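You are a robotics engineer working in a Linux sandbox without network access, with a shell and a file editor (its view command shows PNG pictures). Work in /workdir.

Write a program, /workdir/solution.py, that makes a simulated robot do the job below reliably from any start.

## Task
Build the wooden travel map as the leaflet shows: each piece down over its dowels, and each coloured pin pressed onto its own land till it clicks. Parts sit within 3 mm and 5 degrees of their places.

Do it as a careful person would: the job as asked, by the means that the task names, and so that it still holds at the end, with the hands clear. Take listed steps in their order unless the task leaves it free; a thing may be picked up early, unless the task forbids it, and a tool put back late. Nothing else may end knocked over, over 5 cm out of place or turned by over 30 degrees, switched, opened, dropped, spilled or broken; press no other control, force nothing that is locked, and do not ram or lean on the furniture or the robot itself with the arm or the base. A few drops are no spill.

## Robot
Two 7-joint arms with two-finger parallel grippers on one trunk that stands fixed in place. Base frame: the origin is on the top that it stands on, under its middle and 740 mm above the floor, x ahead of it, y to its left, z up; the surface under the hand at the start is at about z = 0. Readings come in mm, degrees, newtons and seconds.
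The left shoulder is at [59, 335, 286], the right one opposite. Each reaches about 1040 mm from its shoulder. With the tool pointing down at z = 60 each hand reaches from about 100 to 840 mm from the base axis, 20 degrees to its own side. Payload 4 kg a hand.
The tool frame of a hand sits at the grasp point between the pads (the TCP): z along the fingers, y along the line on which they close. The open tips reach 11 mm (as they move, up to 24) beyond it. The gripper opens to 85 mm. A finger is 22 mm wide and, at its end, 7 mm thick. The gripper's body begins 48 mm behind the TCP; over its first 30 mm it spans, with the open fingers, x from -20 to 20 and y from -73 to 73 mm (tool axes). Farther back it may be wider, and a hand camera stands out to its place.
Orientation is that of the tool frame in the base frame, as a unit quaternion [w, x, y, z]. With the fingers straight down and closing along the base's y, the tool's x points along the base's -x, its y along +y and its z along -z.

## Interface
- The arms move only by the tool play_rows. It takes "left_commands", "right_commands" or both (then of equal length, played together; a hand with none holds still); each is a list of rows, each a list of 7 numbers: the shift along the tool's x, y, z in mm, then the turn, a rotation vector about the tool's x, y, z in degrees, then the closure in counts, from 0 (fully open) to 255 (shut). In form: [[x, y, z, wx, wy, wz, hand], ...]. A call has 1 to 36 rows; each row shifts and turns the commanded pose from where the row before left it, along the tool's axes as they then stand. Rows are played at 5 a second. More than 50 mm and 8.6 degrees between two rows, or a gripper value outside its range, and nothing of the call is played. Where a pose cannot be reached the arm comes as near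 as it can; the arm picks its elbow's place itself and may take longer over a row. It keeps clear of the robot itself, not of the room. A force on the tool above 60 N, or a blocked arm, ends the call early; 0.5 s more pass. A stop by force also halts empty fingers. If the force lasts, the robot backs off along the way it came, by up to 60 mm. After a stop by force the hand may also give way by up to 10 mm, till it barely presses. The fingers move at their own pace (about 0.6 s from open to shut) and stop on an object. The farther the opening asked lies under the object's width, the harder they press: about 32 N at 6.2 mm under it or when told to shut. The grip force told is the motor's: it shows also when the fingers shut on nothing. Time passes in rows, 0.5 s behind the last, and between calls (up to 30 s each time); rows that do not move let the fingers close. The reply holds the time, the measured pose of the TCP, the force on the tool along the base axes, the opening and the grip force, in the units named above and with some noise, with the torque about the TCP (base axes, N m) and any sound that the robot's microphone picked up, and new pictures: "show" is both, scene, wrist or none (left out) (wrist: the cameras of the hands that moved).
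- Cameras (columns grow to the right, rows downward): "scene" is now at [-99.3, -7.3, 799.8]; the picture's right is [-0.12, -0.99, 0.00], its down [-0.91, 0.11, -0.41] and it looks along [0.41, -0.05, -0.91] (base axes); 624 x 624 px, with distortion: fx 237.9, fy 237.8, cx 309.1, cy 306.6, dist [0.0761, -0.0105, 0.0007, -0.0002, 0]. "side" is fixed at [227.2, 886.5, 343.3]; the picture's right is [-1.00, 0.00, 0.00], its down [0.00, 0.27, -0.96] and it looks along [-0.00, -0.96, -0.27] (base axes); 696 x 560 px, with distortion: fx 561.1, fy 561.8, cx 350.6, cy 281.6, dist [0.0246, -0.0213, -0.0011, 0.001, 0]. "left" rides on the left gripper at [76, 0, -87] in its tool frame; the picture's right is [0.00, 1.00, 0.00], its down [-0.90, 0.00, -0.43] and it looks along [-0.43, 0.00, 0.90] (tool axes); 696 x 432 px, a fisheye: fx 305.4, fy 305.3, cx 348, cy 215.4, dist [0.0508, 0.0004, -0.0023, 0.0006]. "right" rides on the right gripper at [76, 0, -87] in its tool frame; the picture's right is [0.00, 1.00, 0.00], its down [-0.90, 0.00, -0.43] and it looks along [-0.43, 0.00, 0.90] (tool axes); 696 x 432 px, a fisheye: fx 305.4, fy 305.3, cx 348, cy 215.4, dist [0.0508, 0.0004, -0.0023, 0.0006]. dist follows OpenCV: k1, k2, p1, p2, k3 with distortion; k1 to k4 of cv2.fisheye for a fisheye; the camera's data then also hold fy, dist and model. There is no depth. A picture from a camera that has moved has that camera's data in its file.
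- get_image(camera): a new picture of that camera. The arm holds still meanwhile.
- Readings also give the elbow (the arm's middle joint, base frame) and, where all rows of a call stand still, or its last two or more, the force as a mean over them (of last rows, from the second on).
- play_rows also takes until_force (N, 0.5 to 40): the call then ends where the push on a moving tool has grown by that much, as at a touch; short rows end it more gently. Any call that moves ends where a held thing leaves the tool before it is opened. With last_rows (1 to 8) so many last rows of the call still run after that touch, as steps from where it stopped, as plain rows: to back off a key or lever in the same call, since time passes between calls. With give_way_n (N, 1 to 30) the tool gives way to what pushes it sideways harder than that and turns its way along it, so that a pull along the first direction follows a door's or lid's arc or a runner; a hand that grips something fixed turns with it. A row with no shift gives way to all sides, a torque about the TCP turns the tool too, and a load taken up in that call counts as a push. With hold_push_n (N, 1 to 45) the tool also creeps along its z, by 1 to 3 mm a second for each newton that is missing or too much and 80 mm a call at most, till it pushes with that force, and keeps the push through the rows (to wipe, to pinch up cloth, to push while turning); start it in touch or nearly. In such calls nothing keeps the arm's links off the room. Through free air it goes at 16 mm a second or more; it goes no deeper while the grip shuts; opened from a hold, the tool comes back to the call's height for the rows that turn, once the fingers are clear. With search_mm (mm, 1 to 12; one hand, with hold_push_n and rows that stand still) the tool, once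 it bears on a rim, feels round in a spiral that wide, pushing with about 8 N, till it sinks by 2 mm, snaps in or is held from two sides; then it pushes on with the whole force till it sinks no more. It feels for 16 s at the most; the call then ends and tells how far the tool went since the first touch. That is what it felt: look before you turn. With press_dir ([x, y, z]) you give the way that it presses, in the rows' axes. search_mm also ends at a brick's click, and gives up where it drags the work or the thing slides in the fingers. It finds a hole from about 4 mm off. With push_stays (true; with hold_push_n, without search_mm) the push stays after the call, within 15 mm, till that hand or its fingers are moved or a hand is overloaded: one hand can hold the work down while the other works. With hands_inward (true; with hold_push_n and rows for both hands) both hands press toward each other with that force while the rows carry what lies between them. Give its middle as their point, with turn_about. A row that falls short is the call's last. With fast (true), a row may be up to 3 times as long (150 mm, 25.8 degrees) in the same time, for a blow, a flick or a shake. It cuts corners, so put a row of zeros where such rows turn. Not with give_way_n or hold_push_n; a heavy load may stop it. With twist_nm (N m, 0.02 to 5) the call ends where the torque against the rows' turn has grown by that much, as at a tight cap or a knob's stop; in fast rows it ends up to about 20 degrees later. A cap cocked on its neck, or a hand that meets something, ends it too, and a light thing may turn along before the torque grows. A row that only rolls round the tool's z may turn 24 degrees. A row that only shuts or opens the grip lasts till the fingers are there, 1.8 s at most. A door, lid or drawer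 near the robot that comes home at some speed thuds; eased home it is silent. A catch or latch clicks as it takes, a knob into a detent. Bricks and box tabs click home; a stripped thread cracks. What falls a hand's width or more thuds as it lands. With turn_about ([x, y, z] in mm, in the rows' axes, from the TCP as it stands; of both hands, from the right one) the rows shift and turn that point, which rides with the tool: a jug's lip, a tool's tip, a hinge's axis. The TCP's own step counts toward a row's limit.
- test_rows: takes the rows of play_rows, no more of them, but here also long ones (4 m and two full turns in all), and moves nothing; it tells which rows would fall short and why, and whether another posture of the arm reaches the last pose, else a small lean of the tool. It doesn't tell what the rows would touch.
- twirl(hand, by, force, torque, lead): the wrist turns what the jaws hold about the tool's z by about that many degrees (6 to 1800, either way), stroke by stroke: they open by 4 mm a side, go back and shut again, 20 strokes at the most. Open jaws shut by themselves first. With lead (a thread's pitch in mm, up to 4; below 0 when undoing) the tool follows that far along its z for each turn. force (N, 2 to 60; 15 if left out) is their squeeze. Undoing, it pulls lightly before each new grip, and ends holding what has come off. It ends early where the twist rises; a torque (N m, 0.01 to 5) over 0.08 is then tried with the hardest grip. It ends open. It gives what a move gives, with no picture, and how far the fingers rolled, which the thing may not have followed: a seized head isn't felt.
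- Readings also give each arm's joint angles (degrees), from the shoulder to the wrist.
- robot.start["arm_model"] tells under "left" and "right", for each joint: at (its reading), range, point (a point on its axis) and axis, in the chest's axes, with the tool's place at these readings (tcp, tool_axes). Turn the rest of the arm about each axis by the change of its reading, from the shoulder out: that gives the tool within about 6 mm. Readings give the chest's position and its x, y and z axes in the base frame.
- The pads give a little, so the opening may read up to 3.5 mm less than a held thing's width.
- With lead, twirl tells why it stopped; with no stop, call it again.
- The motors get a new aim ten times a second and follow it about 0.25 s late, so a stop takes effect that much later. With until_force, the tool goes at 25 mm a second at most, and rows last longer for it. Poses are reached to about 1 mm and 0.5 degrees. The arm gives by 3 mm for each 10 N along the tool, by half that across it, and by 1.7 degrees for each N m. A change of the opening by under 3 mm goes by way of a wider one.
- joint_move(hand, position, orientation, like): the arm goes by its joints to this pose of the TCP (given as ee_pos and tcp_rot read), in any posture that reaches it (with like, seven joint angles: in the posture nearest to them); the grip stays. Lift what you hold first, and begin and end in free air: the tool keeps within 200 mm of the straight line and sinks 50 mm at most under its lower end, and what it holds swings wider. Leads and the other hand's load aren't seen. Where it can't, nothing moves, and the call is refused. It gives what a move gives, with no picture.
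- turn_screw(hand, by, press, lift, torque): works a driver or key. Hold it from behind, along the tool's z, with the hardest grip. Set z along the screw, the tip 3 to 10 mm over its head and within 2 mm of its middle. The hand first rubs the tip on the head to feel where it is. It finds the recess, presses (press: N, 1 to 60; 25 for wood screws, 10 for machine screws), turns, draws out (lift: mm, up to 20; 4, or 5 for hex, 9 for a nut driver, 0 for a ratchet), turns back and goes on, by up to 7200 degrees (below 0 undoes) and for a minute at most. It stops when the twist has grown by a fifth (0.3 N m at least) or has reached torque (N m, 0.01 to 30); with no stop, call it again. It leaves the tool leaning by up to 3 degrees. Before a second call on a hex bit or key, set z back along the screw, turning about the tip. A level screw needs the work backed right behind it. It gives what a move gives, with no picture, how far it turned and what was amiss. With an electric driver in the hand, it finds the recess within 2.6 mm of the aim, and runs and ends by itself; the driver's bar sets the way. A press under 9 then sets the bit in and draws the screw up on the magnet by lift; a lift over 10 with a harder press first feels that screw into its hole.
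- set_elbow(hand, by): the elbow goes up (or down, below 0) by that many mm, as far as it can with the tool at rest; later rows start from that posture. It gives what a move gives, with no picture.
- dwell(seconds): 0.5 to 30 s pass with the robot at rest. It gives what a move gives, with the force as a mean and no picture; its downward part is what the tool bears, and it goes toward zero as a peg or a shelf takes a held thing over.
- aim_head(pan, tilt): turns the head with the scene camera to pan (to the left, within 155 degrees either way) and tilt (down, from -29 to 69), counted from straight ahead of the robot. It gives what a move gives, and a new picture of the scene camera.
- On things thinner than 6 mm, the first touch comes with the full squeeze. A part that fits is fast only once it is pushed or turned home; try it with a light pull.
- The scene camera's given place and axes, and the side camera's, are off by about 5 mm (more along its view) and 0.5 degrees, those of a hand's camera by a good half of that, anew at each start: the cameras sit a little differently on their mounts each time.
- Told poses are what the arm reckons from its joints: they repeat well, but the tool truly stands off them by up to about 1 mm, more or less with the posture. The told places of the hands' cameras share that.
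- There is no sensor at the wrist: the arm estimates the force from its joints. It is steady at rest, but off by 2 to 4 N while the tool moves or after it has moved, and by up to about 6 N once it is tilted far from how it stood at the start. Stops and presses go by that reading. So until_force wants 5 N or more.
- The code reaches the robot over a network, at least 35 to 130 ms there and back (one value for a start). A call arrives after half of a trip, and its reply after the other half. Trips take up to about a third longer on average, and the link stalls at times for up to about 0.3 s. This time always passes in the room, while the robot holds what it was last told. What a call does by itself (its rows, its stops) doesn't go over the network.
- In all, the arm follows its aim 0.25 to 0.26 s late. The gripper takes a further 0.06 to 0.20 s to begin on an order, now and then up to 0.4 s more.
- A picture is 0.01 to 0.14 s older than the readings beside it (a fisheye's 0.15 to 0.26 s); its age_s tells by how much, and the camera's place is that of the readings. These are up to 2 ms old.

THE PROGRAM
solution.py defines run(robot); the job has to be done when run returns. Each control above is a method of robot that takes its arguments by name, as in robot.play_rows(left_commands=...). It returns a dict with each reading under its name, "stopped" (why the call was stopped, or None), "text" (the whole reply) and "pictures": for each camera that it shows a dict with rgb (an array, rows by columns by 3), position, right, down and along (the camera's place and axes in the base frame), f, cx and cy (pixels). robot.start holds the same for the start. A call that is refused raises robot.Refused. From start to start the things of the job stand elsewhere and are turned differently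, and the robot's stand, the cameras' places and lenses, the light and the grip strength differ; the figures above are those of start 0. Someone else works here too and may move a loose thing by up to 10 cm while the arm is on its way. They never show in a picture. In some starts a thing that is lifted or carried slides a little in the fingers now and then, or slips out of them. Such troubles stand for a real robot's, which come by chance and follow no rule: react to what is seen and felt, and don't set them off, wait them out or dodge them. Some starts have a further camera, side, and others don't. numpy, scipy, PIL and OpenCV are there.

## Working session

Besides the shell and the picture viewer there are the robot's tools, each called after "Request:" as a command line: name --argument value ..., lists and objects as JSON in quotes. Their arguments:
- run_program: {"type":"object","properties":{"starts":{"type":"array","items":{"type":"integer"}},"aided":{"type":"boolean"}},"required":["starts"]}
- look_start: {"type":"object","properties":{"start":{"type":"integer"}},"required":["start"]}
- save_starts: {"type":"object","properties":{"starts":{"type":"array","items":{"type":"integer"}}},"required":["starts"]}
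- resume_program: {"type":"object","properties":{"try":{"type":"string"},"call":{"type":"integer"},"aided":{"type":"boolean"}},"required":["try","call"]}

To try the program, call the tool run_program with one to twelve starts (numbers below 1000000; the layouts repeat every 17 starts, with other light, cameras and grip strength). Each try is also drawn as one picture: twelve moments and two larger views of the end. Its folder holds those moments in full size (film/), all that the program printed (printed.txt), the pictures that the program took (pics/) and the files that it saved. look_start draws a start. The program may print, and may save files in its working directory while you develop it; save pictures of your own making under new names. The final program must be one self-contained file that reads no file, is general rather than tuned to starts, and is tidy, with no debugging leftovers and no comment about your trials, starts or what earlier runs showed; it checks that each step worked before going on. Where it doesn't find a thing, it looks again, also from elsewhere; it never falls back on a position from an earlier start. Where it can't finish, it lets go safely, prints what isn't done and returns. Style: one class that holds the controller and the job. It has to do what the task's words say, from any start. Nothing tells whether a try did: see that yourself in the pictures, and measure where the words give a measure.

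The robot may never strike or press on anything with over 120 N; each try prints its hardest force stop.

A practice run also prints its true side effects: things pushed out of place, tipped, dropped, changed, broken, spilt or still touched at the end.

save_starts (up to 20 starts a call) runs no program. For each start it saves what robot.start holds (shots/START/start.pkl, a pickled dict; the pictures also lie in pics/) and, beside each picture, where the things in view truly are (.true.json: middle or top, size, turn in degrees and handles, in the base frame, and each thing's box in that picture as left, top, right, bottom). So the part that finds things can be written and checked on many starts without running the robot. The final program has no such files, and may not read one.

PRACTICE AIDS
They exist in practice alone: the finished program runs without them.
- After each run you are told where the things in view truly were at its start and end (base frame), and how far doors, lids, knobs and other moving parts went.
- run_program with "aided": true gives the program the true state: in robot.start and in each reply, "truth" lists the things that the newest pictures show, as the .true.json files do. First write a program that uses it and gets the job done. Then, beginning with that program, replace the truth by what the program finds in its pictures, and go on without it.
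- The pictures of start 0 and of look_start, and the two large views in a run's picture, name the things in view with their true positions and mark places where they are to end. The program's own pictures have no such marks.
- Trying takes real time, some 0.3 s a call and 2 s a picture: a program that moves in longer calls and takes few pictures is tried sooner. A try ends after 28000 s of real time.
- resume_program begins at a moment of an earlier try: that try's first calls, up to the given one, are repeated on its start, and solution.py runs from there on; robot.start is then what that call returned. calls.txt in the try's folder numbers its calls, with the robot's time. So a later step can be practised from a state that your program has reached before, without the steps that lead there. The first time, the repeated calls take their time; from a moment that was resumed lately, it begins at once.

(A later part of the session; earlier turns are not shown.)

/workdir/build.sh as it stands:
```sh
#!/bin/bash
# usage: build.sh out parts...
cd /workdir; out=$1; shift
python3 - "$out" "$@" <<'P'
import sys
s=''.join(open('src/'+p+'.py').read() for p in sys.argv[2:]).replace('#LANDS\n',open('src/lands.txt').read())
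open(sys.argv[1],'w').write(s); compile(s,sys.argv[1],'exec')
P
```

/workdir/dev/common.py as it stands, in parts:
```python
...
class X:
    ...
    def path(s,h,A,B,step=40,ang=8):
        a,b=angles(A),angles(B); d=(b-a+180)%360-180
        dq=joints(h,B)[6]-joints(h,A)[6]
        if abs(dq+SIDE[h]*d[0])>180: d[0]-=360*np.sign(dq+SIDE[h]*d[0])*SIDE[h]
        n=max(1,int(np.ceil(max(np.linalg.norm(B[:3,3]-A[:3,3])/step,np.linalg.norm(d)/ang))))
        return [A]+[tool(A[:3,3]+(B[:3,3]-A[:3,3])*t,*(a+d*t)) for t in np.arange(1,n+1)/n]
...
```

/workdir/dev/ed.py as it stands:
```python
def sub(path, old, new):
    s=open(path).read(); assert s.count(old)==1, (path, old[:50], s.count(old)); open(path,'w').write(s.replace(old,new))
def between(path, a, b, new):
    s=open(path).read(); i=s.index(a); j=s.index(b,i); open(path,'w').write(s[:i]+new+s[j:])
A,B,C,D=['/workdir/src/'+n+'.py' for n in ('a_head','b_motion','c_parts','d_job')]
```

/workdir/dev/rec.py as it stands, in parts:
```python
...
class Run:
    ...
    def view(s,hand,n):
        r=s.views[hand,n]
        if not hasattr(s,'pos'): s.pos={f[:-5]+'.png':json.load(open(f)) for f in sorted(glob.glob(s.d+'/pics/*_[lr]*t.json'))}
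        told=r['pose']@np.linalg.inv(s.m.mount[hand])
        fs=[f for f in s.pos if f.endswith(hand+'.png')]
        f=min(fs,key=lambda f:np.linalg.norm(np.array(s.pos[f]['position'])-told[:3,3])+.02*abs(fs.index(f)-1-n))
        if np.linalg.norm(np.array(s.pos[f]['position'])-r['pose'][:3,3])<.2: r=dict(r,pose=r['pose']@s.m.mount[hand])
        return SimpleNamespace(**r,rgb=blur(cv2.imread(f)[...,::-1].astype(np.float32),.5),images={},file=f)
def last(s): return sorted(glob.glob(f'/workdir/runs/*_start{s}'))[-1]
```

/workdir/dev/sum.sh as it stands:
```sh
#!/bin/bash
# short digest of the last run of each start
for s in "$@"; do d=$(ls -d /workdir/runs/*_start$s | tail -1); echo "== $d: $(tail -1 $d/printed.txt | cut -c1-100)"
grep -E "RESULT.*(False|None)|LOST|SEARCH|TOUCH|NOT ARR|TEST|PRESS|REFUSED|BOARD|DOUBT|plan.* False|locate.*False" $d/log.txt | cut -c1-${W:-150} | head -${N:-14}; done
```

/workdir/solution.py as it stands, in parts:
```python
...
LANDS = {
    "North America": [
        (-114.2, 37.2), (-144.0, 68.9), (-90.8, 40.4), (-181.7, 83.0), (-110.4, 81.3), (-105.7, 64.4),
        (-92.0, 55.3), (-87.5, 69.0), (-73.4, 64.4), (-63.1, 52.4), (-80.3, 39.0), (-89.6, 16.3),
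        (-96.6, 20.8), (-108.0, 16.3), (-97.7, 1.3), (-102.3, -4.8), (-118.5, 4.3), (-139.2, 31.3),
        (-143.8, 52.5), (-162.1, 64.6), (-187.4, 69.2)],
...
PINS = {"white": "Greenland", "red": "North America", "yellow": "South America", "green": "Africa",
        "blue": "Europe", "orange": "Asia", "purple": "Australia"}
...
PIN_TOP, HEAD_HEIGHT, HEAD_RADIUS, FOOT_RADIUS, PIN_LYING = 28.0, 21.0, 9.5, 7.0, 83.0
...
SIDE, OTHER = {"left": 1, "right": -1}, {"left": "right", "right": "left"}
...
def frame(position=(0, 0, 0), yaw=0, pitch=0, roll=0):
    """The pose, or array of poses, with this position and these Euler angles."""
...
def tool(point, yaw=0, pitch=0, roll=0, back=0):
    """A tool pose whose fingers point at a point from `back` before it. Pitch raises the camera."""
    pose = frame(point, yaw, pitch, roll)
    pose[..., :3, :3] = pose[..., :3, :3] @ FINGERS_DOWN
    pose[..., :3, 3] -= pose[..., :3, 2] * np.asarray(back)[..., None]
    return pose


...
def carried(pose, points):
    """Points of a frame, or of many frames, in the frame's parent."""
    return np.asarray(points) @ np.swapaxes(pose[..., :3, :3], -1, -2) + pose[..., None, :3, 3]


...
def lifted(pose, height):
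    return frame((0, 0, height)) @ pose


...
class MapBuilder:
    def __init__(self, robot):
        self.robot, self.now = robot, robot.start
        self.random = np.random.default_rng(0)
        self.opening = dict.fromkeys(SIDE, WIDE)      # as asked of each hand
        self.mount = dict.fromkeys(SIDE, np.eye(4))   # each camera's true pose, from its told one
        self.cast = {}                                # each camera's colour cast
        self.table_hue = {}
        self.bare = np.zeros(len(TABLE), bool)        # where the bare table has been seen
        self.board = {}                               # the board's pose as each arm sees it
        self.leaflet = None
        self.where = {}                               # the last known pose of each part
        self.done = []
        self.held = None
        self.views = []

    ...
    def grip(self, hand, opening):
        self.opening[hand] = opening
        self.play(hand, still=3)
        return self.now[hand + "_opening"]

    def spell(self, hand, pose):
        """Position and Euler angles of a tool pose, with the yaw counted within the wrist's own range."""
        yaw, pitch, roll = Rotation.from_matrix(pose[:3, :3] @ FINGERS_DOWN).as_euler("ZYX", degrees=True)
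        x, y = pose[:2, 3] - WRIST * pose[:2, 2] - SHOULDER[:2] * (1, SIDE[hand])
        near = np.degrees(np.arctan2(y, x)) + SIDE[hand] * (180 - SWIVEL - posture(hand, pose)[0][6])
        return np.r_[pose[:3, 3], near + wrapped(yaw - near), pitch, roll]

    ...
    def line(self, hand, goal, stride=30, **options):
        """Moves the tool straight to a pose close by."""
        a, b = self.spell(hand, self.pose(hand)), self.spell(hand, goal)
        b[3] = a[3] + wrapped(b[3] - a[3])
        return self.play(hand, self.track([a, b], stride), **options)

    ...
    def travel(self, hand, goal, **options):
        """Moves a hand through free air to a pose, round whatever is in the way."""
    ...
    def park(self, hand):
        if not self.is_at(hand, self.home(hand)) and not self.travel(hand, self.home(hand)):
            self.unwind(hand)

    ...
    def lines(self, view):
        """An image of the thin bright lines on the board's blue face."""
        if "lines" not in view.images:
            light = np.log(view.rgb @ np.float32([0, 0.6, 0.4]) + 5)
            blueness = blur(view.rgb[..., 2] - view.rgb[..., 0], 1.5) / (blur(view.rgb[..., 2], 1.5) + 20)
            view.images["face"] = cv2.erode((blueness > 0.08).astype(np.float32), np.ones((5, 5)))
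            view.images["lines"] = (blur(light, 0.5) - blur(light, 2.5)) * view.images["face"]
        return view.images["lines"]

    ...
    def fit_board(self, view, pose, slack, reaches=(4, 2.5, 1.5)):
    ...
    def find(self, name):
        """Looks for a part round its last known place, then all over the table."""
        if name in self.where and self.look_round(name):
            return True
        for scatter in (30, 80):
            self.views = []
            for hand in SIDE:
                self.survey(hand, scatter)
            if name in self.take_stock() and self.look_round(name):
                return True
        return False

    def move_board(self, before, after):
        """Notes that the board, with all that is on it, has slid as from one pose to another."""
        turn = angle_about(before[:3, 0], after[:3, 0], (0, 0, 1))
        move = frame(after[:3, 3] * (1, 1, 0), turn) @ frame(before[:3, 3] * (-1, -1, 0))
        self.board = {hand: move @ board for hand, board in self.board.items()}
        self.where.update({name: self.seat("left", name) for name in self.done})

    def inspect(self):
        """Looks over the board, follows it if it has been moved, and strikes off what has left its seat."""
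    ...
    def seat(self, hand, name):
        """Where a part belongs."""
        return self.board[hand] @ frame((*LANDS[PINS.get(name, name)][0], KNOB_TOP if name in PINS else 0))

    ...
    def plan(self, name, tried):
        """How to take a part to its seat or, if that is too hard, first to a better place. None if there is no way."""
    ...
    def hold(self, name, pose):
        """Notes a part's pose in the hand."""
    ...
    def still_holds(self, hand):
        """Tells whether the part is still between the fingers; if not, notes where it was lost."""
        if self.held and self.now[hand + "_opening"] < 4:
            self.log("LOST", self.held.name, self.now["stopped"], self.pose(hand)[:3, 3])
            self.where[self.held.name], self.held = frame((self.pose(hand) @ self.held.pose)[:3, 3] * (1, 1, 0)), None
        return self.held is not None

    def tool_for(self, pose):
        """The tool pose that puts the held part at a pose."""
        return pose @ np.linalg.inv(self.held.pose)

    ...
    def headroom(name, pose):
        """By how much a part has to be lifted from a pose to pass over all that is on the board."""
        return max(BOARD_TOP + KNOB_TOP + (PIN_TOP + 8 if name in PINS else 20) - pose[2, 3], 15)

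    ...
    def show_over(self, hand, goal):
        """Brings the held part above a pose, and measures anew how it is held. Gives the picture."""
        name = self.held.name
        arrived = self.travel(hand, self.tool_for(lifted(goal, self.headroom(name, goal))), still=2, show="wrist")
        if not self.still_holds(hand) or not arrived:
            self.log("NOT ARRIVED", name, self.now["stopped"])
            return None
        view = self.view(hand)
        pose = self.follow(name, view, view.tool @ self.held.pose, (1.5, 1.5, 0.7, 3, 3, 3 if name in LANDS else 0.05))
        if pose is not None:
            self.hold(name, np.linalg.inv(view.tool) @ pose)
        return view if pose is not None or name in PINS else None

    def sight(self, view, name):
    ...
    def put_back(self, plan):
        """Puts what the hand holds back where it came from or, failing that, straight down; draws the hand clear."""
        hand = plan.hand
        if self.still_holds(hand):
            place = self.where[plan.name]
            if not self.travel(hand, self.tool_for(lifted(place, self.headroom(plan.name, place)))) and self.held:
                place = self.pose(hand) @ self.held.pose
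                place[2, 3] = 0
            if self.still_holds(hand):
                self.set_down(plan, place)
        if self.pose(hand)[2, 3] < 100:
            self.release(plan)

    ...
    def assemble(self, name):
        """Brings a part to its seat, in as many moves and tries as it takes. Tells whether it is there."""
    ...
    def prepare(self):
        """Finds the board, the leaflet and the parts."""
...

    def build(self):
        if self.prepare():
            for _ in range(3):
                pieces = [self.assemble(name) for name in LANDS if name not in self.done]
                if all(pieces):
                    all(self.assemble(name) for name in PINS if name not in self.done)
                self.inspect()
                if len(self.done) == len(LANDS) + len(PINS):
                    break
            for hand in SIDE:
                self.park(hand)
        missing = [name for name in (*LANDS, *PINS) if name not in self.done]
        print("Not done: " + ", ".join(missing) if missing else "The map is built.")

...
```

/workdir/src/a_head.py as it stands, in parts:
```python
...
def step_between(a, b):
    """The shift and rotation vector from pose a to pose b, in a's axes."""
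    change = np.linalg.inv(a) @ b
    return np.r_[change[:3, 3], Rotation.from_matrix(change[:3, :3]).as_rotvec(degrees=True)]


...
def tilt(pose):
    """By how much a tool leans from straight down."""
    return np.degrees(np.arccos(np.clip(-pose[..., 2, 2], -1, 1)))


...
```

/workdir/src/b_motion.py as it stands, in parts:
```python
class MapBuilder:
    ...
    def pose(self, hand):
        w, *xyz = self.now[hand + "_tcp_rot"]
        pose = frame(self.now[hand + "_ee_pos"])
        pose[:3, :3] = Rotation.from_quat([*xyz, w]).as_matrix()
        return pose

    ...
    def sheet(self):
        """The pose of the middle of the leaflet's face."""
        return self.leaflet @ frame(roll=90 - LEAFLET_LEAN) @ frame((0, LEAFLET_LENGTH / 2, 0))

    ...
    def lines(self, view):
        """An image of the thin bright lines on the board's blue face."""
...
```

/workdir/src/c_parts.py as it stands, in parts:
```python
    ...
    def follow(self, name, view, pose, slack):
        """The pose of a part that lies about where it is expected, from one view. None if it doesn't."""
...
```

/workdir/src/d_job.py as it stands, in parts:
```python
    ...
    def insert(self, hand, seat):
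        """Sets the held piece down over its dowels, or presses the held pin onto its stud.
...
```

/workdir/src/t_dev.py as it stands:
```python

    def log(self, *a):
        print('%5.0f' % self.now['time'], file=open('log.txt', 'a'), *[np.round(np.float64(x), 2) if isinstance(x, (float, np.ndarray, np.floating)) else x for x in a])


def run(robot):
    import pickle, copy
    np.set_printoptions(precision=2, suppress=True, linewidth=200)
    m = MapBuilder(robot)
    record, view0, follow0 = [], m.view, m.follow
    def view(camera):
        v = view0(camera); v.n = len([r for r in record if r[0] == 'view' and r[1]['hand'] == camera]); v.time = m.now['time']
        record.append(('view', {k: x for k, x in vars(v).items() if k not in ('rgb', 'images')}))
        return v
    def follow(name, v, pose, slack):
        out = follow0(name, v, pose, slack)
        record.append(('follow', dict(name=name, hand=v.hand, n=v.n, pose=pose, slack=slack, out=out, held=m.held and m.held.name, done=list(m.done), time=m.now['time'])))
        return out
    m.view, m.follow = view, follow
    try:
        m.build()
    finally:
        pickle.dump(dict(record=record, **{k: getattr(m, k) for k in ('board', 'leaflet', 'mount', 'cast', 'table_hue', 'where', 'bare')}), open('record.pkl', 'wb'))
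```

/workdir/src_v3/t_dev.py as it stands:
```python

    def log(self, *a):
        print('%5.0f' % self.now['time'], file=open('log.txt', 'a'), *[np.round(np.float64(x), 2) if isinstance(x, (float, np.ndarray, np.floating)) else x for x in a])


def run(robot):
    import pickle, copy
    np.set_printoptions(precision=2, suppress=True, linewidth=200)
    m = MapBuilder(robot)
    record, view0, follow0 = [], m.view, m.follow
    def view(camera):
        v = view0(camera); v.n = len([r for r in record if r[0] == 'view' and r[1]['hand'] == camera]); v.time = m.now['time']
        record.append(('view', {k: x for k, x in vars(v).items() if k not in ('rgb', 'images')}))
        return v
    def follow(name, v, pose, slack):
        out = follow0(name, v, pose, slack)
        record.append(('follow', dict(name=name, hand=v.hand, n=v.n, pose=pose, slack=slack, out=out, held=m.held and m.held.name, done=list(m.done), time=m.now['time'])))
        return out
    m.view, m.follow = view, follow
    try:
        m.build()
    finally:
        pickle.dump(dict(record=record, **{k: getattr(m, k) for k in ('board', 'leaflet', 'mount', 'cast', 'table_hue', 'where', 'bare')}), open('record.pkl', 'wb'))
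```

Request:
run_program --starts '[18,19,24,29,30,31]'

```text
start 18: the program ran to its end; ended at 698 s after 366 calls; force stops 0; side effects: none; picture: runs/014_start18/film.png
truly, at the start (base frame, mm): map board middle [427.0, -5.0, 12.0], turned -90.0 degrees; north america piece middle [217.0, -296.0, 15.0], turned -139.0 degrees; south america piece middle [348.0, -278.0, 15.0], turned 178.0 degrees; greenland piece middle [427.0, -383.0, 15.0], turned 142.0 degrees; europe piece middle [143.0, 234.0, 15.0], turned -75.0 degrees; africa piece middle [182.0, 444.0, 15.0], turned 47.0 degrees; asia piece middle [426.0, 399.0, 15.0], turned 0.0 degrees; australia piece middle [669.0, -416.0, 15.0], turned 58.0 degrees; compass rose middle [558.0, -346.0, 11.0], turned -46.0 degrees; red map pin middle [579.0, 61.0, 14.0], turned 176.0 degrees; yellow map pin middle [161.0, 164.0, 14.0], turned 143.0 degrees; white map pin middle [444.0, 253.0, 14.0], turned -39.0 degrees; blue map pin middle [145.0, -133.0, 14.0], turned -34.0 degrees; green map pin middle [218.0, 214.0, 14.0], turned 45.0 degrees; orange map pin middle [192.0, -186.0, 14.0], turned 20.0 degrees; purple map pin middle [162.0, -43.0, 14.0], turned 92.0 degrees
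truly, at the end (base frame, mm): map board middle [427.0, -5.0, 12.0], turned -90.0 degrees; north america piece middle [467.0, 120.0, 30.0], turned -90.0 degrees; south america piece middle [370.0, 60.0, 30.0], turned -90.0 degrees; greenland piece middle [512.0, 43.0, 30.0], turned -90.0 degrees; europe piece middle [486.0, -32.0, 30.0], turned -90.0 degrees; africa piece middle [404.0, -26.0, 30.0], turned -89.0 degrees; asia piece middle [467.0, -118.0, 30.0], turned -90.0 degrees; australia piece middle [368.0, -160.0, 30.0], turned -89.0 degrees; compass rose middle [374.0, 139.0, 26.0], turned -90.0 degrees; red map pin middle [466.0, 108.0, 50.0], turned -180.0 degrees; yellow map pin middle [385.0, 57.0, 50.0], turned 138.0 degrees; white map pin middle [512.0, 41.0, 50.0], turned -40.0 degrees; blue map pin middle [486.0, -39.0, 50.0], turned -32.0 degrees; green map pin middle [418.0, -32.0, 50.0], turned 50.0 degrees; orange map pin middle [473.0, -116.0, 50.0], turned 23.0 degrees; purple map pin middle [368.0, -160.0, 50.0], turned 94.0 degrees
The map is built.

start 19: the program ran to its end; ended at 631 s after 336 calls; force stops 0; side effects: none; picture: runs/014_start19/film.png
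truly, at the start (base frame, mm): map board middle [413.0, 8.0, 12.0], turned -88.0 degrees; north america piece middle [76.0, -205.0, 15.0], turned -98.0 degrees; south america piece middle [349.0, -251.0, 15.0], turned -92.0 degrees; greenland piece middle [333.0, -347.0, 15.0], turned 52.0 degrees; europe piece middle [296.0, 316.0, 15.0], turned 168.0 degrees; africa piece middle [214.0, 427.0, 15.0], turned 50.0 degrees; asia piece middle [493.0, 351.0, 15.0], turned 62.0 degrees; australia piece middle [526.0, -418.0, 15.0], turned -164.0 degrees; compass rose middle [466.0, -314.0, 11.0], turned -130.0 degrees; red map pin middle [571.0, -21.0, 14.0], turned -58.0 degrees; yellow map pin middle [132.0, 13.0, 14.0], turned -140.0 degrees; white map pin middle [192.0, -10.0, 14.0], turned -136.0 degrees; blue map pin middle [108.0, 112.0, 14.0], turned 172.0 degrees; green map pin middle [113.0, -46.0, 14.0], turned 153.0 degrees; orange map pin middle [191.0, -52.0, 14.0], turned -73.0 degrees; purple map pin middle [415.0, -490.0, 14.0], turned -42.0 degrees
truly, at the end (base frame, mm): map board middle [413.0, 8.0, 12.0], turned -88.0 degrees; north america piece middle [446.0, 134.0, 30.0], turned -88.0 degrees; south america piece middle [354.0, 70.0, 30.0], turned -89.0 degrees; greenland piece middle [495.0, 58.0, 30.0], turned -87.0 degrees; europe piece middle [470.0, -16.0, 30.0], turned -88.0 degrees; africa piece middle [389.0, -14.0, 30.0], turned -87.0 degrees; asia piece middle [456.0, -104.0, 30.0], turned -88.0 degrees; australia piece middle [359.0, -150.0, 30.0], turned -88.0 degrees; compass rose middle [355.0, 150.0, 26.0], turned -89.0 degrees; red map pin middle [445.0, 122.0, 50.0], turned -56.0 degrees; yellow map pin middle [369.0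, 67.0, 50.0], turned -135.0 degrees; white map pin middle [495.0, 56.0, 50.0], turned -138.0 degrees; blue map pin middle [471.0, -23.0, 50.0], turned 175.0 degrees; green map pin middle [403.0, -19.0, 50.0], turned 154.0 degrees; orange map pin middle [461.0, -103.0, 50.0], turned -70.0 degrees; purple map pin middle [359.0, -150.0, 50.0], turned -44.0 degrees
The map is built.

start 24: the program ran to its end; ended at 603 s after 317 calls; force stops 0; side effects: none; picture: runs/014_start24/film.png
truly, at the start (base frame, mm): map board middle [426.0, 116.0, 12.0], turned -87.0 degrees; north america piece middle [295.0, -235.0, 15.0], turned -161.0 degrees; south america piece middle [439.0, -260.0, 15.0], turned -71.0 degrees; greenland piece middle [503.0, -382.0, 15.0], turned 168.0 degrees; europe piece middle [172.0, 136.0, 15.0], turned -144.0 degrees; africa piece middle [320.0, 411.0, 15.0], turned 46.0 degrees; asia piece middle [583.0, 457.0, 15.0], turned 21.0 degrees; australia piece middle [459.0, -147.0, 15.0], turned 91.0 degrees; compass rose middle [619.0, -203.0, 11.0], turned -75.0 degrees; red map pin middle [100.0, 4.0, 14.0], turned -63.0 degrees; yellow map pin middle [203.0, -39.0, 14.0], turned 17.0 degrees; white map pin middle [141.0, 296.0, 14.0], turned -83.0 degrees; blue map pin middle [181.0, 60.0, 14.0], turned -132.0 degrees; green map pin middle [182.0, 458.0, 14.0], turned -8.0 degrees; orange map pin middle [163.0, 216.0, 14.0], turned 143.0 degrees; purple map pin middle [244.0, -141.0, 14.0], turned -6.0 degrees
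truly, at the end (base frame, mm): map board middle [426.0, 116.0, 12.0], turned -87.0 degrees; north america piece middle [459.0, 243.0, 30.0], turned -87.0 degrees; south america piece middle [367.0, 178.0, 30.0], turned -87.0 degrees; greenland piece middle [508.0, 167.0, 30.0], turned -87.0 degrees; europe piece middle [485.0, 93.0, 30.0], turned -87.0 degrees; africa piece middle [404.0, 92.0, 30.0], turned -87.0 degrees; asia piece middle [471.0, 5.0, 30.0], turned -87.0 degrees; australia piece middle [375.0, -42.0, 30.0], turned -87.0 degrees; compass rose middle [366.0, 258.0, 26.0], turned -87.0 degrees; red map pin middle [458.0, 231.0, 50.0], turned -61.0 degrees; yellow map pin middle [381.0, 175.0, 50.0], turned 19.0 degrees; white map pin middle [508.0, 164.0, 50.0], turned -80.0 degrees; blue map pin middle [486.0, 86.0, 50.0], turned -130.0 degrees; green map pin middle [417.0, 87.0, 50.0], turned -8.0 degrees; orange map pin middle [477.0, 6.0, 50.0], turned 142.0 degrees; purple map pin middle [375.0, -42.0, 50.0], turned -4.0 degrees
The map is built.

start 29: the program ran to its end; ended at 717 s after 377 calls; force stops 0; side effects: none; picture: runs/014_start29/film.png
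truly, at the start (base frame, mm): map board middle [406.0, 103.0, 12.0], turned -90.0 degrees; north america piece middle [383.0, -239.0, 15.0], turned 26.0 degrees; south america piece middle [245.0, -401.0, 15.0], turned -126.0 degrees; greenland piece middle [133.0, -211.0, 15.0], turned -152.0 degrees; europe piece middle [225.0, 243.0, 15.0], turned -87.0 degrees; africa piece middle [127.0, 464.0, 15.0], turned -45.0 degrees; asia piece middle [482.0, 400.0, 15.0], turned -178.0 degrees; australia piece middle [352.0, -361.0, 15.0], turned 81.0 degrees; compass rose middle [603.0, -360.0, 11.0], turned -160.0 degrees; red map pin middle [267.0, -178.0, 14.0], turned 78.0 degrees; yellow map pin middle [82.0, 34.0, 14.0], turned -21.0 degrees; white map pin middle [109.0, 184.0, 14.0], turned 114.0 degrees; blue map pin middle [279.0, -242.0, 14.0], turned 66.0 degrees; green map pin middle [207.0, 310.0, 14.0], turned -141.0 degrees; orange map pin middle [250.0, 116.0, 14.0], turned -81.0 degrees; purple map pin middle [454.0, -385.0, 14.0], turned -173.0 degrees
truly, at the end (base frame, mm): map board middle [398.0, 109.0, 12.0], turned -88.0 degrees; north america piece middle [433.0, 237.0, 30.0], turned -88.0 degrees; south america piece middle [341.0, 172.0, 30.0], turned -88.0 degrees; greenland piece middle [480.0, 159.0, 30.0], turned -88.0 degrees; europe piece middle [457.0, 84.0, 30.0], turned -88.0 degrees; africa piece middle [375.0, 88.0, 30.0], turned -88.0 degrees; asia piece middle [442.0, -2.0, 30.0], turned -88.0 degrees; australia piece middle [342.0, -48.0, 30.0], turned -88.0 degrees; compass rose middle [341.0, 253.0, 26.0], turned -88.0 degrees; red map pin middle [432.0, 225.0, 50.0], turned 81.0 degrees; yellow map pin middle [356.0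, 169.0, 50.0], turned -50.0 degrees; white map pin middle [480.0, 157.0, 50.0], turned 117.0 degrees; blue map pin middle [458.0, 77.0, 50.0], turned 65.0 degrees; green map pin middle [389.0, 82.0, 50.0], turned -140.0 degrees; orange map pin middle [447.0, -1.0, 50.0], turned -82.0 degrees; purple map pin middle [342.0, -48.0, 50.0], turned -175.0 degrees
The map is built.

start 30: the program ran to its end; ended at 586 s after 306 calls; force stops 0; side effects: none; picture: runs/014_start30/film.png
truly, at the start (base frame, mm): map board middle [360.0, 54.0, 12.0], turned -89.0 degrees; north america piece middle [361.0, -331.0, 15.0], turned -82.0 degrees; south america piece middle [618.0, -177.0, 15.0], turned 161.0 degrees; greenland piece middle [263.0, -225.0, 15.0], turned 89.0 degrees; europe piece middle [174.0, 305.0, 15.0], turned -33.0 degrees; africa piece middle [205.0, 537.0, 15.0], turned 71.0 degrees; asia piece middle [396.0, 453.0, 15.0], turned 65.0 degrees; australia piece middle [244.0, -340.0, 15.0], turned -2.0 degrees; compass rose middle [578.0, -370.0, 11.0], turned -73.0 degrees; red map pin middle [183.0, 163.0, 20.0], turned -162.0 degrees; yellow map pin middle [143.0, 58.0, 14.0], turned 161.0 degrees; white map pin middle [129.0, 140.0, 14.0], turned 169.0 degrees; blue map pin middle [142.0, -65.0, 14.0], turned 105.0 degrees; green map pin middle [146.0, 3.0, 14.0], turned 160.0 degrees; orange map pin middle [136.0, -251.0, 14.0], turned -31.0 degrees; purple map pin middle [70.0, 75.0, 14.0], turned -139.0 degrees
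truly, at the end (base frame, mm): map board middle [360.0, 54.0, 12.0], turned -89.0 degrees; north america piece middle [398.0, 181.0, 30.0], turned -90.0 degrees; south america piece middle [303.0, 118.0, 30.0], turned -89.0 degrees; greenland piece middle [443.0, 103.0, 30.0], turned -90.0 degrees; europe piece middle [418.0, 29.0, 30.0], turned -89.0 degrees; africa piece middle [337.0, 32.0, 30.0], turned -88.0 degrees; asia piece middle [402.0, -59.0, 30.0], turned -89.0 degrees; australia piece middle [303.0, -101.0, 30.0], turned -89.0 degrees; compass rose middle [305.0, 199.0, 26.0], turned -89.0 degrees; red map pin middle [396.0, 169.0, 50.0], turned -166.0 degrees; yellow map pin middle [317.0, 115.0, 50.0], turned 162.0 degrees; white map pin middle [443.0, 100.0, 50.0], turned 168.0 degrees; blue map pin middle [419.0, 22.0, 50.0], turned 105.0 degrees; green map pin middle [351.0, 26.0, 50.0], turned 161.0 degrees; orange map pin middle [407.0, -58.0, 50.0], turned -29.0 degrees; purple map pin middle [303.0, -101.0, 50.0], turned -136.0 degrees
The map is built.

start 31: the program ran to its end; ended at 645 s after 355 calls; force stops 0; side effects: none; picture: runs/014_start31/film.png
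truly, at the start (base frame, mm): map board middle [376.0, 151.0, 12.0], turned -90.0 degrees; north america piece middle [57.0, -183.0, 15.0], turned -97.0 degrees; south america piece middle [551.0, -261.0, 15.0], turned -6.0 degrees; greenland piece middle [455.0, -370.0, 15.0], turned 68.0 degrees; europe piece middle [167.0, 417.0, 15.0], turned -76.0 degrees; africa piece middle [321.0, 537.0, 15.0], turned 21.0 degrees; asia piece middle [499.0, 562.0, 15.0], turned -113.0 degrees; australia piece middle [184.0, -191.0, 15.0], turned -178.0 degrees; compass rose middle [396.0, -108.0, 11.0], turned -69.0 degrees; red map pin middle [306.0, -113.0, 14.0], turned 116.0 degrees; yellow map pin middle [89.0, 222.0, 14.0], turned 44.0 degrees; white map pin middle [83.0, 8.0, 14.0], turned 4.0 degrees; blue map pin middle [129.0, 138.0, 14.0], turned -124.0 degrees; green map pin middle [453.0, 388.0, 14.0], turned 40.0 degrees; orange map pin middle [409.0, 390.0, 14.0], turned -42.0 degrees; purple map pin middle [227.0, -116.0, 14.0], turned -42.0 degrees
truly, at the end (base frame, mm): map board middle [376.0, 151.0, 12.0], turned -90.0 degrees; north america piece middle [415.0, 276.0, 30.0], turned -90.0 degrees; south america piece middle [320.0, 215.0, 30.0], turned -91.0 degrees; greenland piece middle [460.0, 198.0, 30.0], turned -90.0 degrees; europe piece middle [434.0, 125.0, 30.0], turned -90.0 degrees; africa piece middle [352.0, 129.0, 30.0], turned -90.0 degrees; asia piece middle [415.0, 38.0, 30.0], turned -90.0 degrees; australia piece middle [316.0, -4.0, 30.0], turned -90.0 degrees; compass rose middle [324.0, 297.0, 26.0], turned -90.0 degrees; red map pin middle [413.0, 265.0, 50.0], turned 114.0 degrees; yellow map pin middle [334.0, 212.0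, 50.0], turned 46.0 degrees; white map pin middle [460.0, 196.0, 50.0], turned -44.0 degrees; blue map pin middle [435.0, 119.0, 50.0], turned -119.0 degrees; green map pin middle [365.0, 123.0, 50.0], turned 43.0 degrees; orange map pin middle [421.0, 39.0, 50.0], turned -41.0 degrees; purple map pin middle [316.0, -4.0, 50.0], turned -43.0 degrees
The map is built.
```

```bash
cd /workdir; N=9 W=110 dev/sum.sh 18 19 24 29 30 31
```

```text
== /workdir/runs/014_start18: The map is built.
  278 BOARD [428.02  -3.95  15.25] 4
  278 RESULT Africa False 278.2
  380 BOARD [427.97  -4.75  15.25] 5
  380 RESULT South America False 379.8
  692 BOARD [428.38  -3.76  15.25] 15
== /workdir/runs/014_start19: The map is built.
  128 RESULT North America False 128.5
  187 LOST Greenland stopped in row 22 (right hand): the held thing left the tool; the commanded pose is now t
  187 NOT ARRIVED Greenland stopped in row 22 (right hand): the held thing left the tool; the commanded pose i
  190 RESULT Greenland False 190.4
  623 BOARD [412.66   8.49  15.68] 15
== /workdir/runs/014_start24: The map is built.
  371 RESULT white False 370.6
  596 BOARD [426.41 115.92  15.05] 15
== /workdir/runs/014_start29: The map is built.
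  158 LOST Greenland stopped in row 22 (left hand): the held thing left the tool; the commanded pose is now th
  158 NOT ARRIVED Greenland stopped in row 22 (left hand): the held thing left the tool; the commanded pose is
  162 RESULT Greenland False 161.7
  274 BOARD [405.91 101.73  15.17] 3
  274 RESULT Asia False 274.1
  304 LOST Asia stopped in row 13 (left hand): the held thing left the tool; the commanded pose is now the mea
  321 BOARD [398.33 108.59  15.17] 3
  321 RESULT Asia False 320.9
  579 SEARCH [-0.36  0.88  1.52] ['the right tool went since the first touch: [-0.4, -0.4, -5.1]', 'heard: sna
== /workdir/runs/014_start30: The map is built.
  562 locate compass rose 0.5 False
  562 DOUBT compass rose
  581 BOARD [359.73  54.31  15.21] 15
== /workdir/runs/014_start31: The map is built.
  349 BOARD [376.46 151.47  14.53] 6
  349 RESULT Australia False 349.1
  638 BOARD [376.78 151.64  14.53] 15
```

```bash
cd /workdir && f(){ echo "-- $1"; grep -vE "  try|locate|align|plan" runs/014_start$1/log.txt | awk -v a=$2 -v b=$3 '$1>=a && $1<=b' | cut -c1-112; }; f 18 240 268; f 18 345 370; f 29 235 265; f 29 290 312; f 31 315 340; f 24 360 371; f 19 118 129
```

```text
-- 18
  243 grip Africa 12.8 [-0.22 -0.18  0.14 -0.02  0.09 -0.05]
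  252 follow Africa 0.89 [-0.26  0.94  0.88  0.55 -0.92 -0.58] 0.7
  252 board 1 1 [427.78  -4.56  15.21]
  252 board 3 52 [423.81  -6.48  15.24]
  263 lower 0.67 True False [0.4 0.2 0.9] [-0.9 -0.8]
-- 18
  348 grip South America 12.8 [ 0.07 -0.2   0.24 -0.25 -0.01  0.08]
  355 follow South America 0.99 [-1.47  0.21  0.52  0.27  1.7   0.06] 0.78
  355 board 8 8 [427.94  -4.5   15.11]
  355 board 9 102 [418.05 -11.4   15.24]
  364 lower 0.62 False False [-0.8  0.4  5. ] [ 0.8 -0.8]
-- 29
  239 follow Asia 0.96 [ 0.27  0.36 -0.21  0.01  0.   -0.1 ] 0.87
  244 grip Asia 12.8 [ 0.26  0.47 -0.01 -0.11 -0.22  0.36]
  250 follow Asia 0.91 [ 0.23 -0.34 -0.24 -0.25  0.09 -0.07] 0.57
  250 board 8 8 [405.58 102.36  15.18]
  250 board 8 8 [405.54 102.34  15.18]
  260 lower -0.14 False False [2.8 0.  4.8] [0.4 0.2]
-- 29
  294 grip Asia 12.8 [ 0.35 -0.47  0.35 -0.36 -0.02  0.08]
  300 follow Asia 0.31 [-1.6   2.12 -0.19 -1.18 -3.13  0.25] 0.32
  300 follow Asia 0.52 [ -0.95   2.5   -1.5    1.73 -10.     0.88] 0.46
  304 LOST Asia stopped in row 13 (left hand): the held thing left the tool; the commanded pose is now the measu
-- 31
  318 grip Australia 12.9 [ 0.15  0.53  0.4  -0.07  0.22  0.49]
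  324 follow Australia 0.84 [ 0.37  0.56 -0.79  0.81  2.45 -2.05] 0.56
  324 board 9 9 [376.24 151.61  14.54]
  324 board 8 10 [366.72 154.72  14.53]
  334 lower 0.06 False False [-2.   2.5  2.3] [0. 0.]
-- 24
  362 follow white 0.93 [-0.86  0.16 -0.43  0.    0.   -0.  ] 1.0
  367 grip white 0.0 [-0.57  0.15 -0.23 -0.11 -0.2  -0.11]
  371 RESULT white False 370.6
-- 19
  120 follow North America 0.89 [-0.24  1.66 -0.3   0.    0.    0.32] 0.86
  125 grip North America 0.0 [-0.09 -0.55  0.01  0.17  0.11 -0.12]
  128 RESULT North America False 128.5
```

```bash
cd /workdir && cat > tmp/f.py <<'E'
import sys; sys.path.insert(0,'/workdir/dev')
from rec import *
tiles=[]
for s,t in ((18,252),(18,355),(29,250),(31,324),(29,300)):
    R=Run(last(s)); m=R.m
    f=[f for f in R.follows if abs(f['time']-t)<1][0]; v=R.view(f['hand'],f['n']); m.lines(v)
    im=np.clip(v.rgb*1.3,0,255).astype(np.uint8); im[...,0]=np.where(cv2.morphologyEx(v.images['face'],cv2.MORPH_GRADIENT,np.ones((2,2)))>0,255,im[...,0])
    tiles.append(np.ascontiguousarray(im[:330,120:580]))
    print(s,t,v.pose[:3,3],tilt(v.tool))
fs=sorted(glob.glob(last(29)+'/film/*')); print([f.split('/')[-1] for f in fs])
sheet(tiles,3)
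E
python3 tmp/f.py; grep -vE "  try|align" runs/014_start29/log.txt | awk '$1>=274 && $1<=345' | cut -c1-135
```

```text
18 252 [ 422.04 -136.68  146.81] 20.206244829899717
18 355 [405.49 -32.26 163.26] 10.008997262159063
29 250 [518.96 -36.81 173.34] 0.25621436089290756
31 324 [358.38 -72.74 176.69] 0.573040987631587
29 300 [490.64  54.06 173.04] 0.324075905147706
['00_0s.png', '01_25s.png', '02_63s.png', '03_91s.png', '04_133s.png', '05_168s.png', '06_239s.png', '07_300s.png', '08_415s.png', '09_512s.png', '10_670s.png', '11_717s.png']
  274 locate North America 0.93 [442.51 216.44  16.57]
  274 locate Greenland 0.98 [489.3  146.17  16.47]
  274 locate Europe 0.95 [464.83  69.15  16.72]
  274 BOARD [405.91 101.73  15.17] 3
  274 RESULT Asia False 274.1
  285 locate Asia 0.99 [484.83 394.2   -0.67]
  285 plan Asia left 0.44 True 34.0 [484.84 394.2   34.23 151.63   0.     0.  ] [451.27 -10.55  50.16 240.22  -0.07  -0.01]
  289 follow Asia 0.97 [-0.19  0.26  1.62  0.    0.    0.17] 0.93
  294 grip Asia 12.8 [ 0.35 -0.47  0.35 -0.36 -0.02  0.08]
  300 follow Asia 0.31 [-1.6   2.12 -0.19 -1.18 -3.13  0.25] 0.32
  300 follow Asia 0.52 [ -0.95   2.5   -1.5    1.73 -10.     0.88] 0.46
  304 LOST Asia stopped in row 13 (left hand): the held thing left the tool; the commanded pose is now the measured one [472.7 244.8  9
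  321 locate North America 0.65 [431.27 224.9   16.44]
  321 locate Greenland 0.88 [480.24 155.99  16.2 ]
  321 locate Europe 0.93 [458.29  77.37  16.19]
  321 BOARD [398.33 108.59  15.17] 3
  321 RESULT Asia False 320.9
  335 locate Asia 0.75 [506.93 230.2   18.55]
```

View /workdir/tmp/m.png

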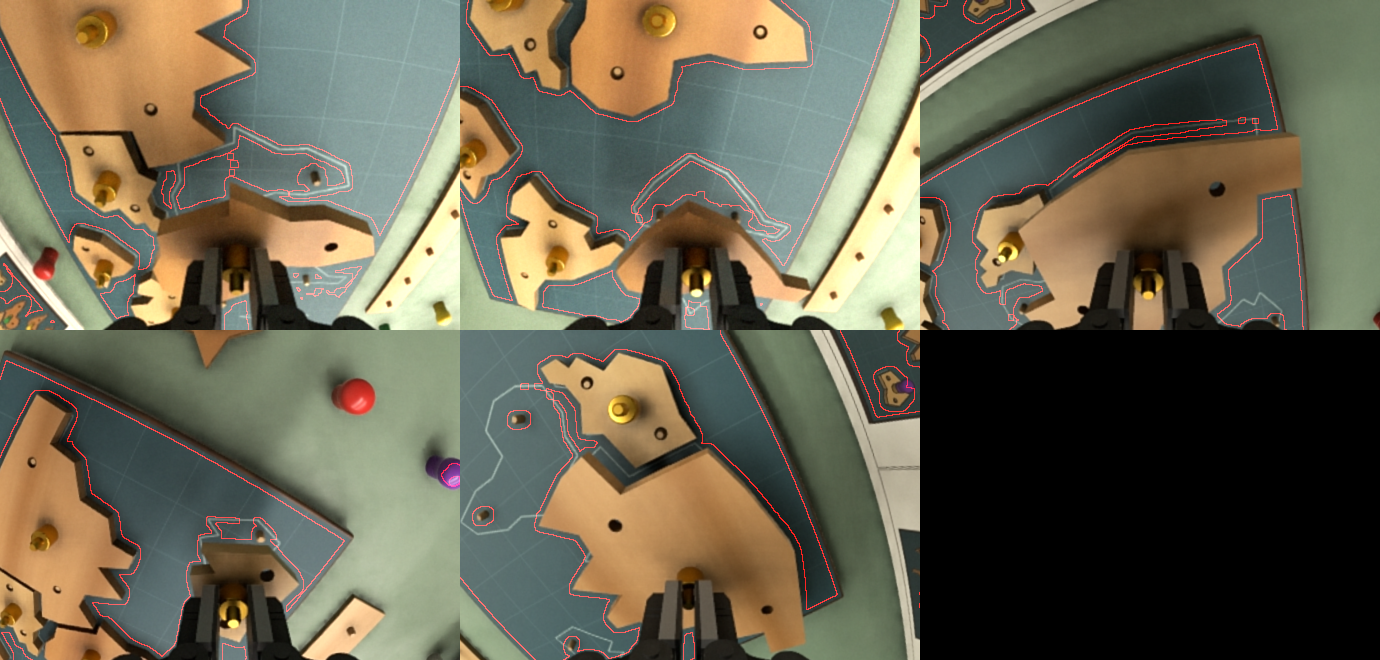

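```bash
cd /workdir && cat > tmp/f.py <<'E'
import sys; sys.path.insert(0,'/workdir/dev')
from rec import *
R=Run(last(29)); m=R.m
f=[f for f in R.follows if abs(f['time']-300)<1][0]; v=R.view(f['hand'],f['n']); print(v.opening)
m.log=lambda *a:print(*[np.round(x,2) if isinstance(x,(float,np.ndarray)) else x for x in a])
for sl in ((1.5,1.5,5,5,5,4),(2,2,6,6,6,5)):
  for k in range(2): p=m.follow('Asia',v,f['pose'],sl)
print(np.linalg.inv(v.tool)@p if p is not None else None, (np.linalg.inv(v.tool)@f['pose'])[:3,3])
# in-hand differences over all runs
for d in sorted(glob.glob('/workdir/runs/01[14]_*')):
    R=Run(d)
    for f in R.follows:
        if f['held']==f['name']:
            e=step_between(f['pose'],f['out']) if f['out'] is not None else None
            if e is None or abs(e[:3]).max()>2.2 or abs(e[3:]).max()>4: print(d[-2:],f['name'],round(f['time']),e,R.views[f['hand'],f['n']]['opening'])
E
python3 tmp/f.py
```

```text
6.0
follow Asia 0.5 [ -1.35   2.25 -10.78   5.16   3.46   0.07] 0.793819
follow Asia 0.94 [ -0.98   2.29 -12.48   5.34   3.7    0.09] 0.8512816
follow Asia 0.5 [ -1.35   2.25 -10.78   5.16   3.46   0.07] 0.793819
follow Asia 0.94 [ -0.98   2.29 -12.47   5.36   3.69   0.09] 0.85139585
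follow Asia 0.49 [ -1.46   2.32 -10.91   5.94   3.89   0.01] 0.81332463
follow Asia 0.94 [ -0.98   2.29 -12.48   5.31   3.7    0.09] 0.8514305
follow Asia 0.49 [ -1.46   2.32 -10.91   5.94   3.89   0.01] 0.81332463
follow Asia 0.94 [ -0.98   2.3  -12.49   5.42   3.71   0.09] 0.85111904
[[-0.86  0.5  -0.1   2.32]
 [ 0.5   0.86 -0.06  1.69]
 [ 0.06 -0.1  -0.99 47.73]
 [ 0.    0.    0.    1.  ]] [ 0.33  0.1  35.25]
21 South America 401 [ 0.38  0.72 -1.7   2.44 -4.67 -4.45] 12.8
23 white 399 [ 1.29  2.12  0.34  3.82 -5.4   0.  ] 18.3
27 white 389 [-0.22  0.4   0.06  2.29  4.52  0.01] 18.8
27 green 508 [-2.44 -1.48  0.15 -0.56  4.02 -0.  ] 18.8
18 blue 621 [-0.58  1.53 -0.23  4.64 -0.95  0.  ] 18.4
19 blue 546 [-0.11 -0.67 -1.34 -4.01  3.26 -0.  ] 18.8
24 white 408 [ 0.02 -0.36  0.29 -4.29  0.95  0.  ] 18.9
29 Asia 300 None 6.0
29 yellow 572 [-2.67 -0.24  0.52 -0.74  4.12  0.  ] 18.8
30 white 383 [-0.01  0.01  0.41 -5.   -0.72  0.  ] 18.9
```

```bash
cd /workdir/dev && python3 - <<'E'
from ed import *
sub(B,'''            view.images["face"] = cv2.erode((blueness > 0.08).astype(np.float32), np.ones((5, 5)))
''','''            face = cv2.dilate((blueness > 0.05).astype(np.float32), np.ones((11, 11)))
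            view.images["face"] = cv2.erode(face, np.ones((15, 15)))
''')
sub(D,'''        view = self.view(hand)
        pose = self.follow(name, view, view.tool @ self.held.pose, (1.5, 1.5, 0.7, 3, 3, 3 if name in LANDS else 0.05))
        if pose is not None:
            self.hold(name, np.linalg.inv(view.tool) @ pose)
        return view if pose is not None or name in PINS else None
''','''        view, turn = self.view(hand), 3 if name in LANDS else 0.05
        # It may have slid in the fingers: a little, or a piece as far as its stud.
        for slack in ((1.5, 1.5, 0.7, 3, 3, turn), (2, 2, 6, 6, 6, turn))[:2 if name in LANDS else 1]:
            pose = self.follow(name, view, view.tool @ self.held.pose, slack)
            if pose is not None:
                self.hold(name, np.linalg.inv(view.tool) @ pose)
                return view
        return view if name in PINS else None
''')
sub(D,"(PIN_TOP + 8 if name in PINS else 20)","(PIN_TOP + 8 if name in PINS else 24)")
sub(D,'''            place = self.where[plan.name]
            if not self.travel(hand, self.tool_for(lifted(place, self.headroom(plan.name, place)))) and self.held:
''','''            place = self.where[plan.name]
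            self.line(hand, lifted(self.pose(hand), 15))
            if not self.travel(hand, self.tool_for(lifted(place, self.headroom(plan.name, place) + 15))):
''')
E
cd ..; ./build.sh solution.py a_head b_motion c_parts d_job t_dev
cat > dev/sights.py <<'E'
import sys; sys.path.insert(0,'/workdir/dev')
from rec import *
for d in sorted(glob.glob('/workdir/runs/'+sys.argv[1])):
    R=Run(d); m=R.m; L=[]; m.log=lambda *a:L.append(a); out=[]
    for f in R.follows:
        if f['held']==f['name'] and f['name'] in LANDS:
            m.done=f['done']; v=R.view(f['hand'],f['n']); b=m.board[f['hand']]
            p=m.fit_board(v,b,(2, 2, 0.7, 0.2, 0.2, 0.4)); k=np.array([(*LANDS[f['name']][0],0)])
            out.append('%d/%d'%L[-1][1:3]+('!' if p is None else '(%.1f)'%np.linalg.norm((carried(p,k)-carried(b,k))[0,:2])))
    print(d[-2:],*out)
E
python3 dev/sights.py '01[14]_*'
```

```text
21 609/610(0.9) 604/608(0.8) 477/481(0.7) 115/117(0.3) 464/477(0.4) 196/198(0.7) 59/59(0.5) 92/92(1.2) 53/53(0.4)
23 902/907(0.9) 523/526(1.5) 418/424(1.0) 114/116(0.4) 217/221(0.5) 85/85(0.8) 40/40(1.2) 91/91(0.5)
27 626/626(0.9) 280/283(0.8) 516/520(0.5) 113/115(0.2) 351/361(0.6) 208/208(1.5) 54/54(0.4) 95/95(0.9)
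18 587/587(1.6) 629/631(0.8) 494/496(0.7) 111/113(0.8) 114/114(1.4) 136/140(0.7) 124/128(0.7) 215/217(0.5) 58/58(1.2) 66/66(1.1)
19 883/891(0.9) 685/689(0.4) 544/548(1.1) 117/120(1.1) 164/168(0.1) 78/78(0.4) 61/61(1.8) 57/57(0.2)
24 630/630(0.2) 619/621(0.3) 568/575(0.9) 129/131(0.3) 175/175(0.5) 215/217(0.6) 61/61(0.6) 58/58(0.5)
29 49/588! 78/458! 140/519! 32/75! 20/348! 93/96(0.5) 243/245(0.6) 179/183(0.6) 58/58(0.2) 72/72(0.4)
30 732/734(0.6) 733/740(0.3) 410/419(0.2) 121/124(0.3) 215/217(0.6) 216/217(0.1) 44/44(0.4) 66/66(0.5)
31 591/595(0.3) 642/643(0.4) 402/405(0.7) 108/111(0.6) 368/376(0.6) 279/289(0.1) 48/48(0.6) 64/64(0.0) 90/91(0.1)
```

```bash
cd /workdir/dev && python3 - <<'E'
from ed import *
s=open(D).read(); i=s.index("    def build(self):")
open(D,'w').write(s[:i]+'''    def next_part(self):
        """The first part in the leaflet's order that is still to be done and can be."""
        ready = (name for name, left in self.attempts.items() if left and PINS.get(name) in (None, *self.done))
        return next((name for name in ready if name not in self.done), None)

    def build(self):
        if self.prepare():
            while name := self.next_part():
                self.attempts[name] -= 1
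                if not self.assemble(name) or not self.next_part():
                    self.inspect()
        if self.leaflet is not None:
            for hand in SIDE:
                self.park(hand)
        missing = [name for name in self.attempts if name not in self.done]
        print("Not done: " + ", ".join(missing) if missing else "The map is built.")
''')
sub(D,"        if self.leaflet is not None:\n            for hand in SIDE:\n                self.park(hand)\n","        for hand in SIDE:\n            self.park(hand)\n")
sub(B,"        self.done = []\n","        self.done = []\n        self.attempts = dict.fromkeys((*LANDS, *PINS), 3)\n")
E
cd ..; python3 - <<'E'
s=open('src/t_dev.py').read()
s=s.replace("    m.view, m.follow = view, follow\n",'''    rng = np.random.default_rng(int(abs(robot.start['left_ee_pos'][0] * 10)))
    put0, dropped, shift_at = m.put, set(), rng.choice([*LANDS, *PINS])
    def put(plan):
        nonlocal shift_at
        if plan.name == shift_at and plan.final:
            shift_at, b = None, m.board['left']
            m.move_board(b, frame((-rng.uniform(0, 40), rng.choice([-70, 70]), 0)) @ b @ frame(yaw=rng.uniform(-12, 12)))
            plan.goal = frame((m.seat(plan.hand, plan.name) - plan.goal)[:3, 3]) @ plan.goal
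            m.log('SHIFT', plan.name)
            return put0(plan)
        if not plan.final or plan.name in dropped or rng.random() > (0.6 if plan.name in PINS else 0.3): return put0(plan)
        dropped.add(plan.name)
        a, b = m.spell(plan.hand, m.pose(plan.hand)), m.spell(plan.hand, m.tool_for(lifted(plan.goal, m.headroom(plan.name, plan.goal))))
        c = a + rng.uniform(0.2, 1) * (b - a)
        if not m.travel(plan.hand, tool(c[:3], c[3], c[4] + rng.uniform(-9, 9), c[5] + rng.uniform(-9, 9))): return put0(plan) if m.still_holds(plan.hand) else False
        m.log('DROP', plan.name, c[:3])
        m.grip(plan.hand, 40); m.grip(plan.hand, 0); m.still_holds(plan.hand)
        return False
    m.view, m.follow, m.put = view, follow, put
''')
open('src/t_stress.py','w').write(s)
E
./build.sh solution.py a_head b_motion c_parts d_job t_stress
```

```text
(no output)
```

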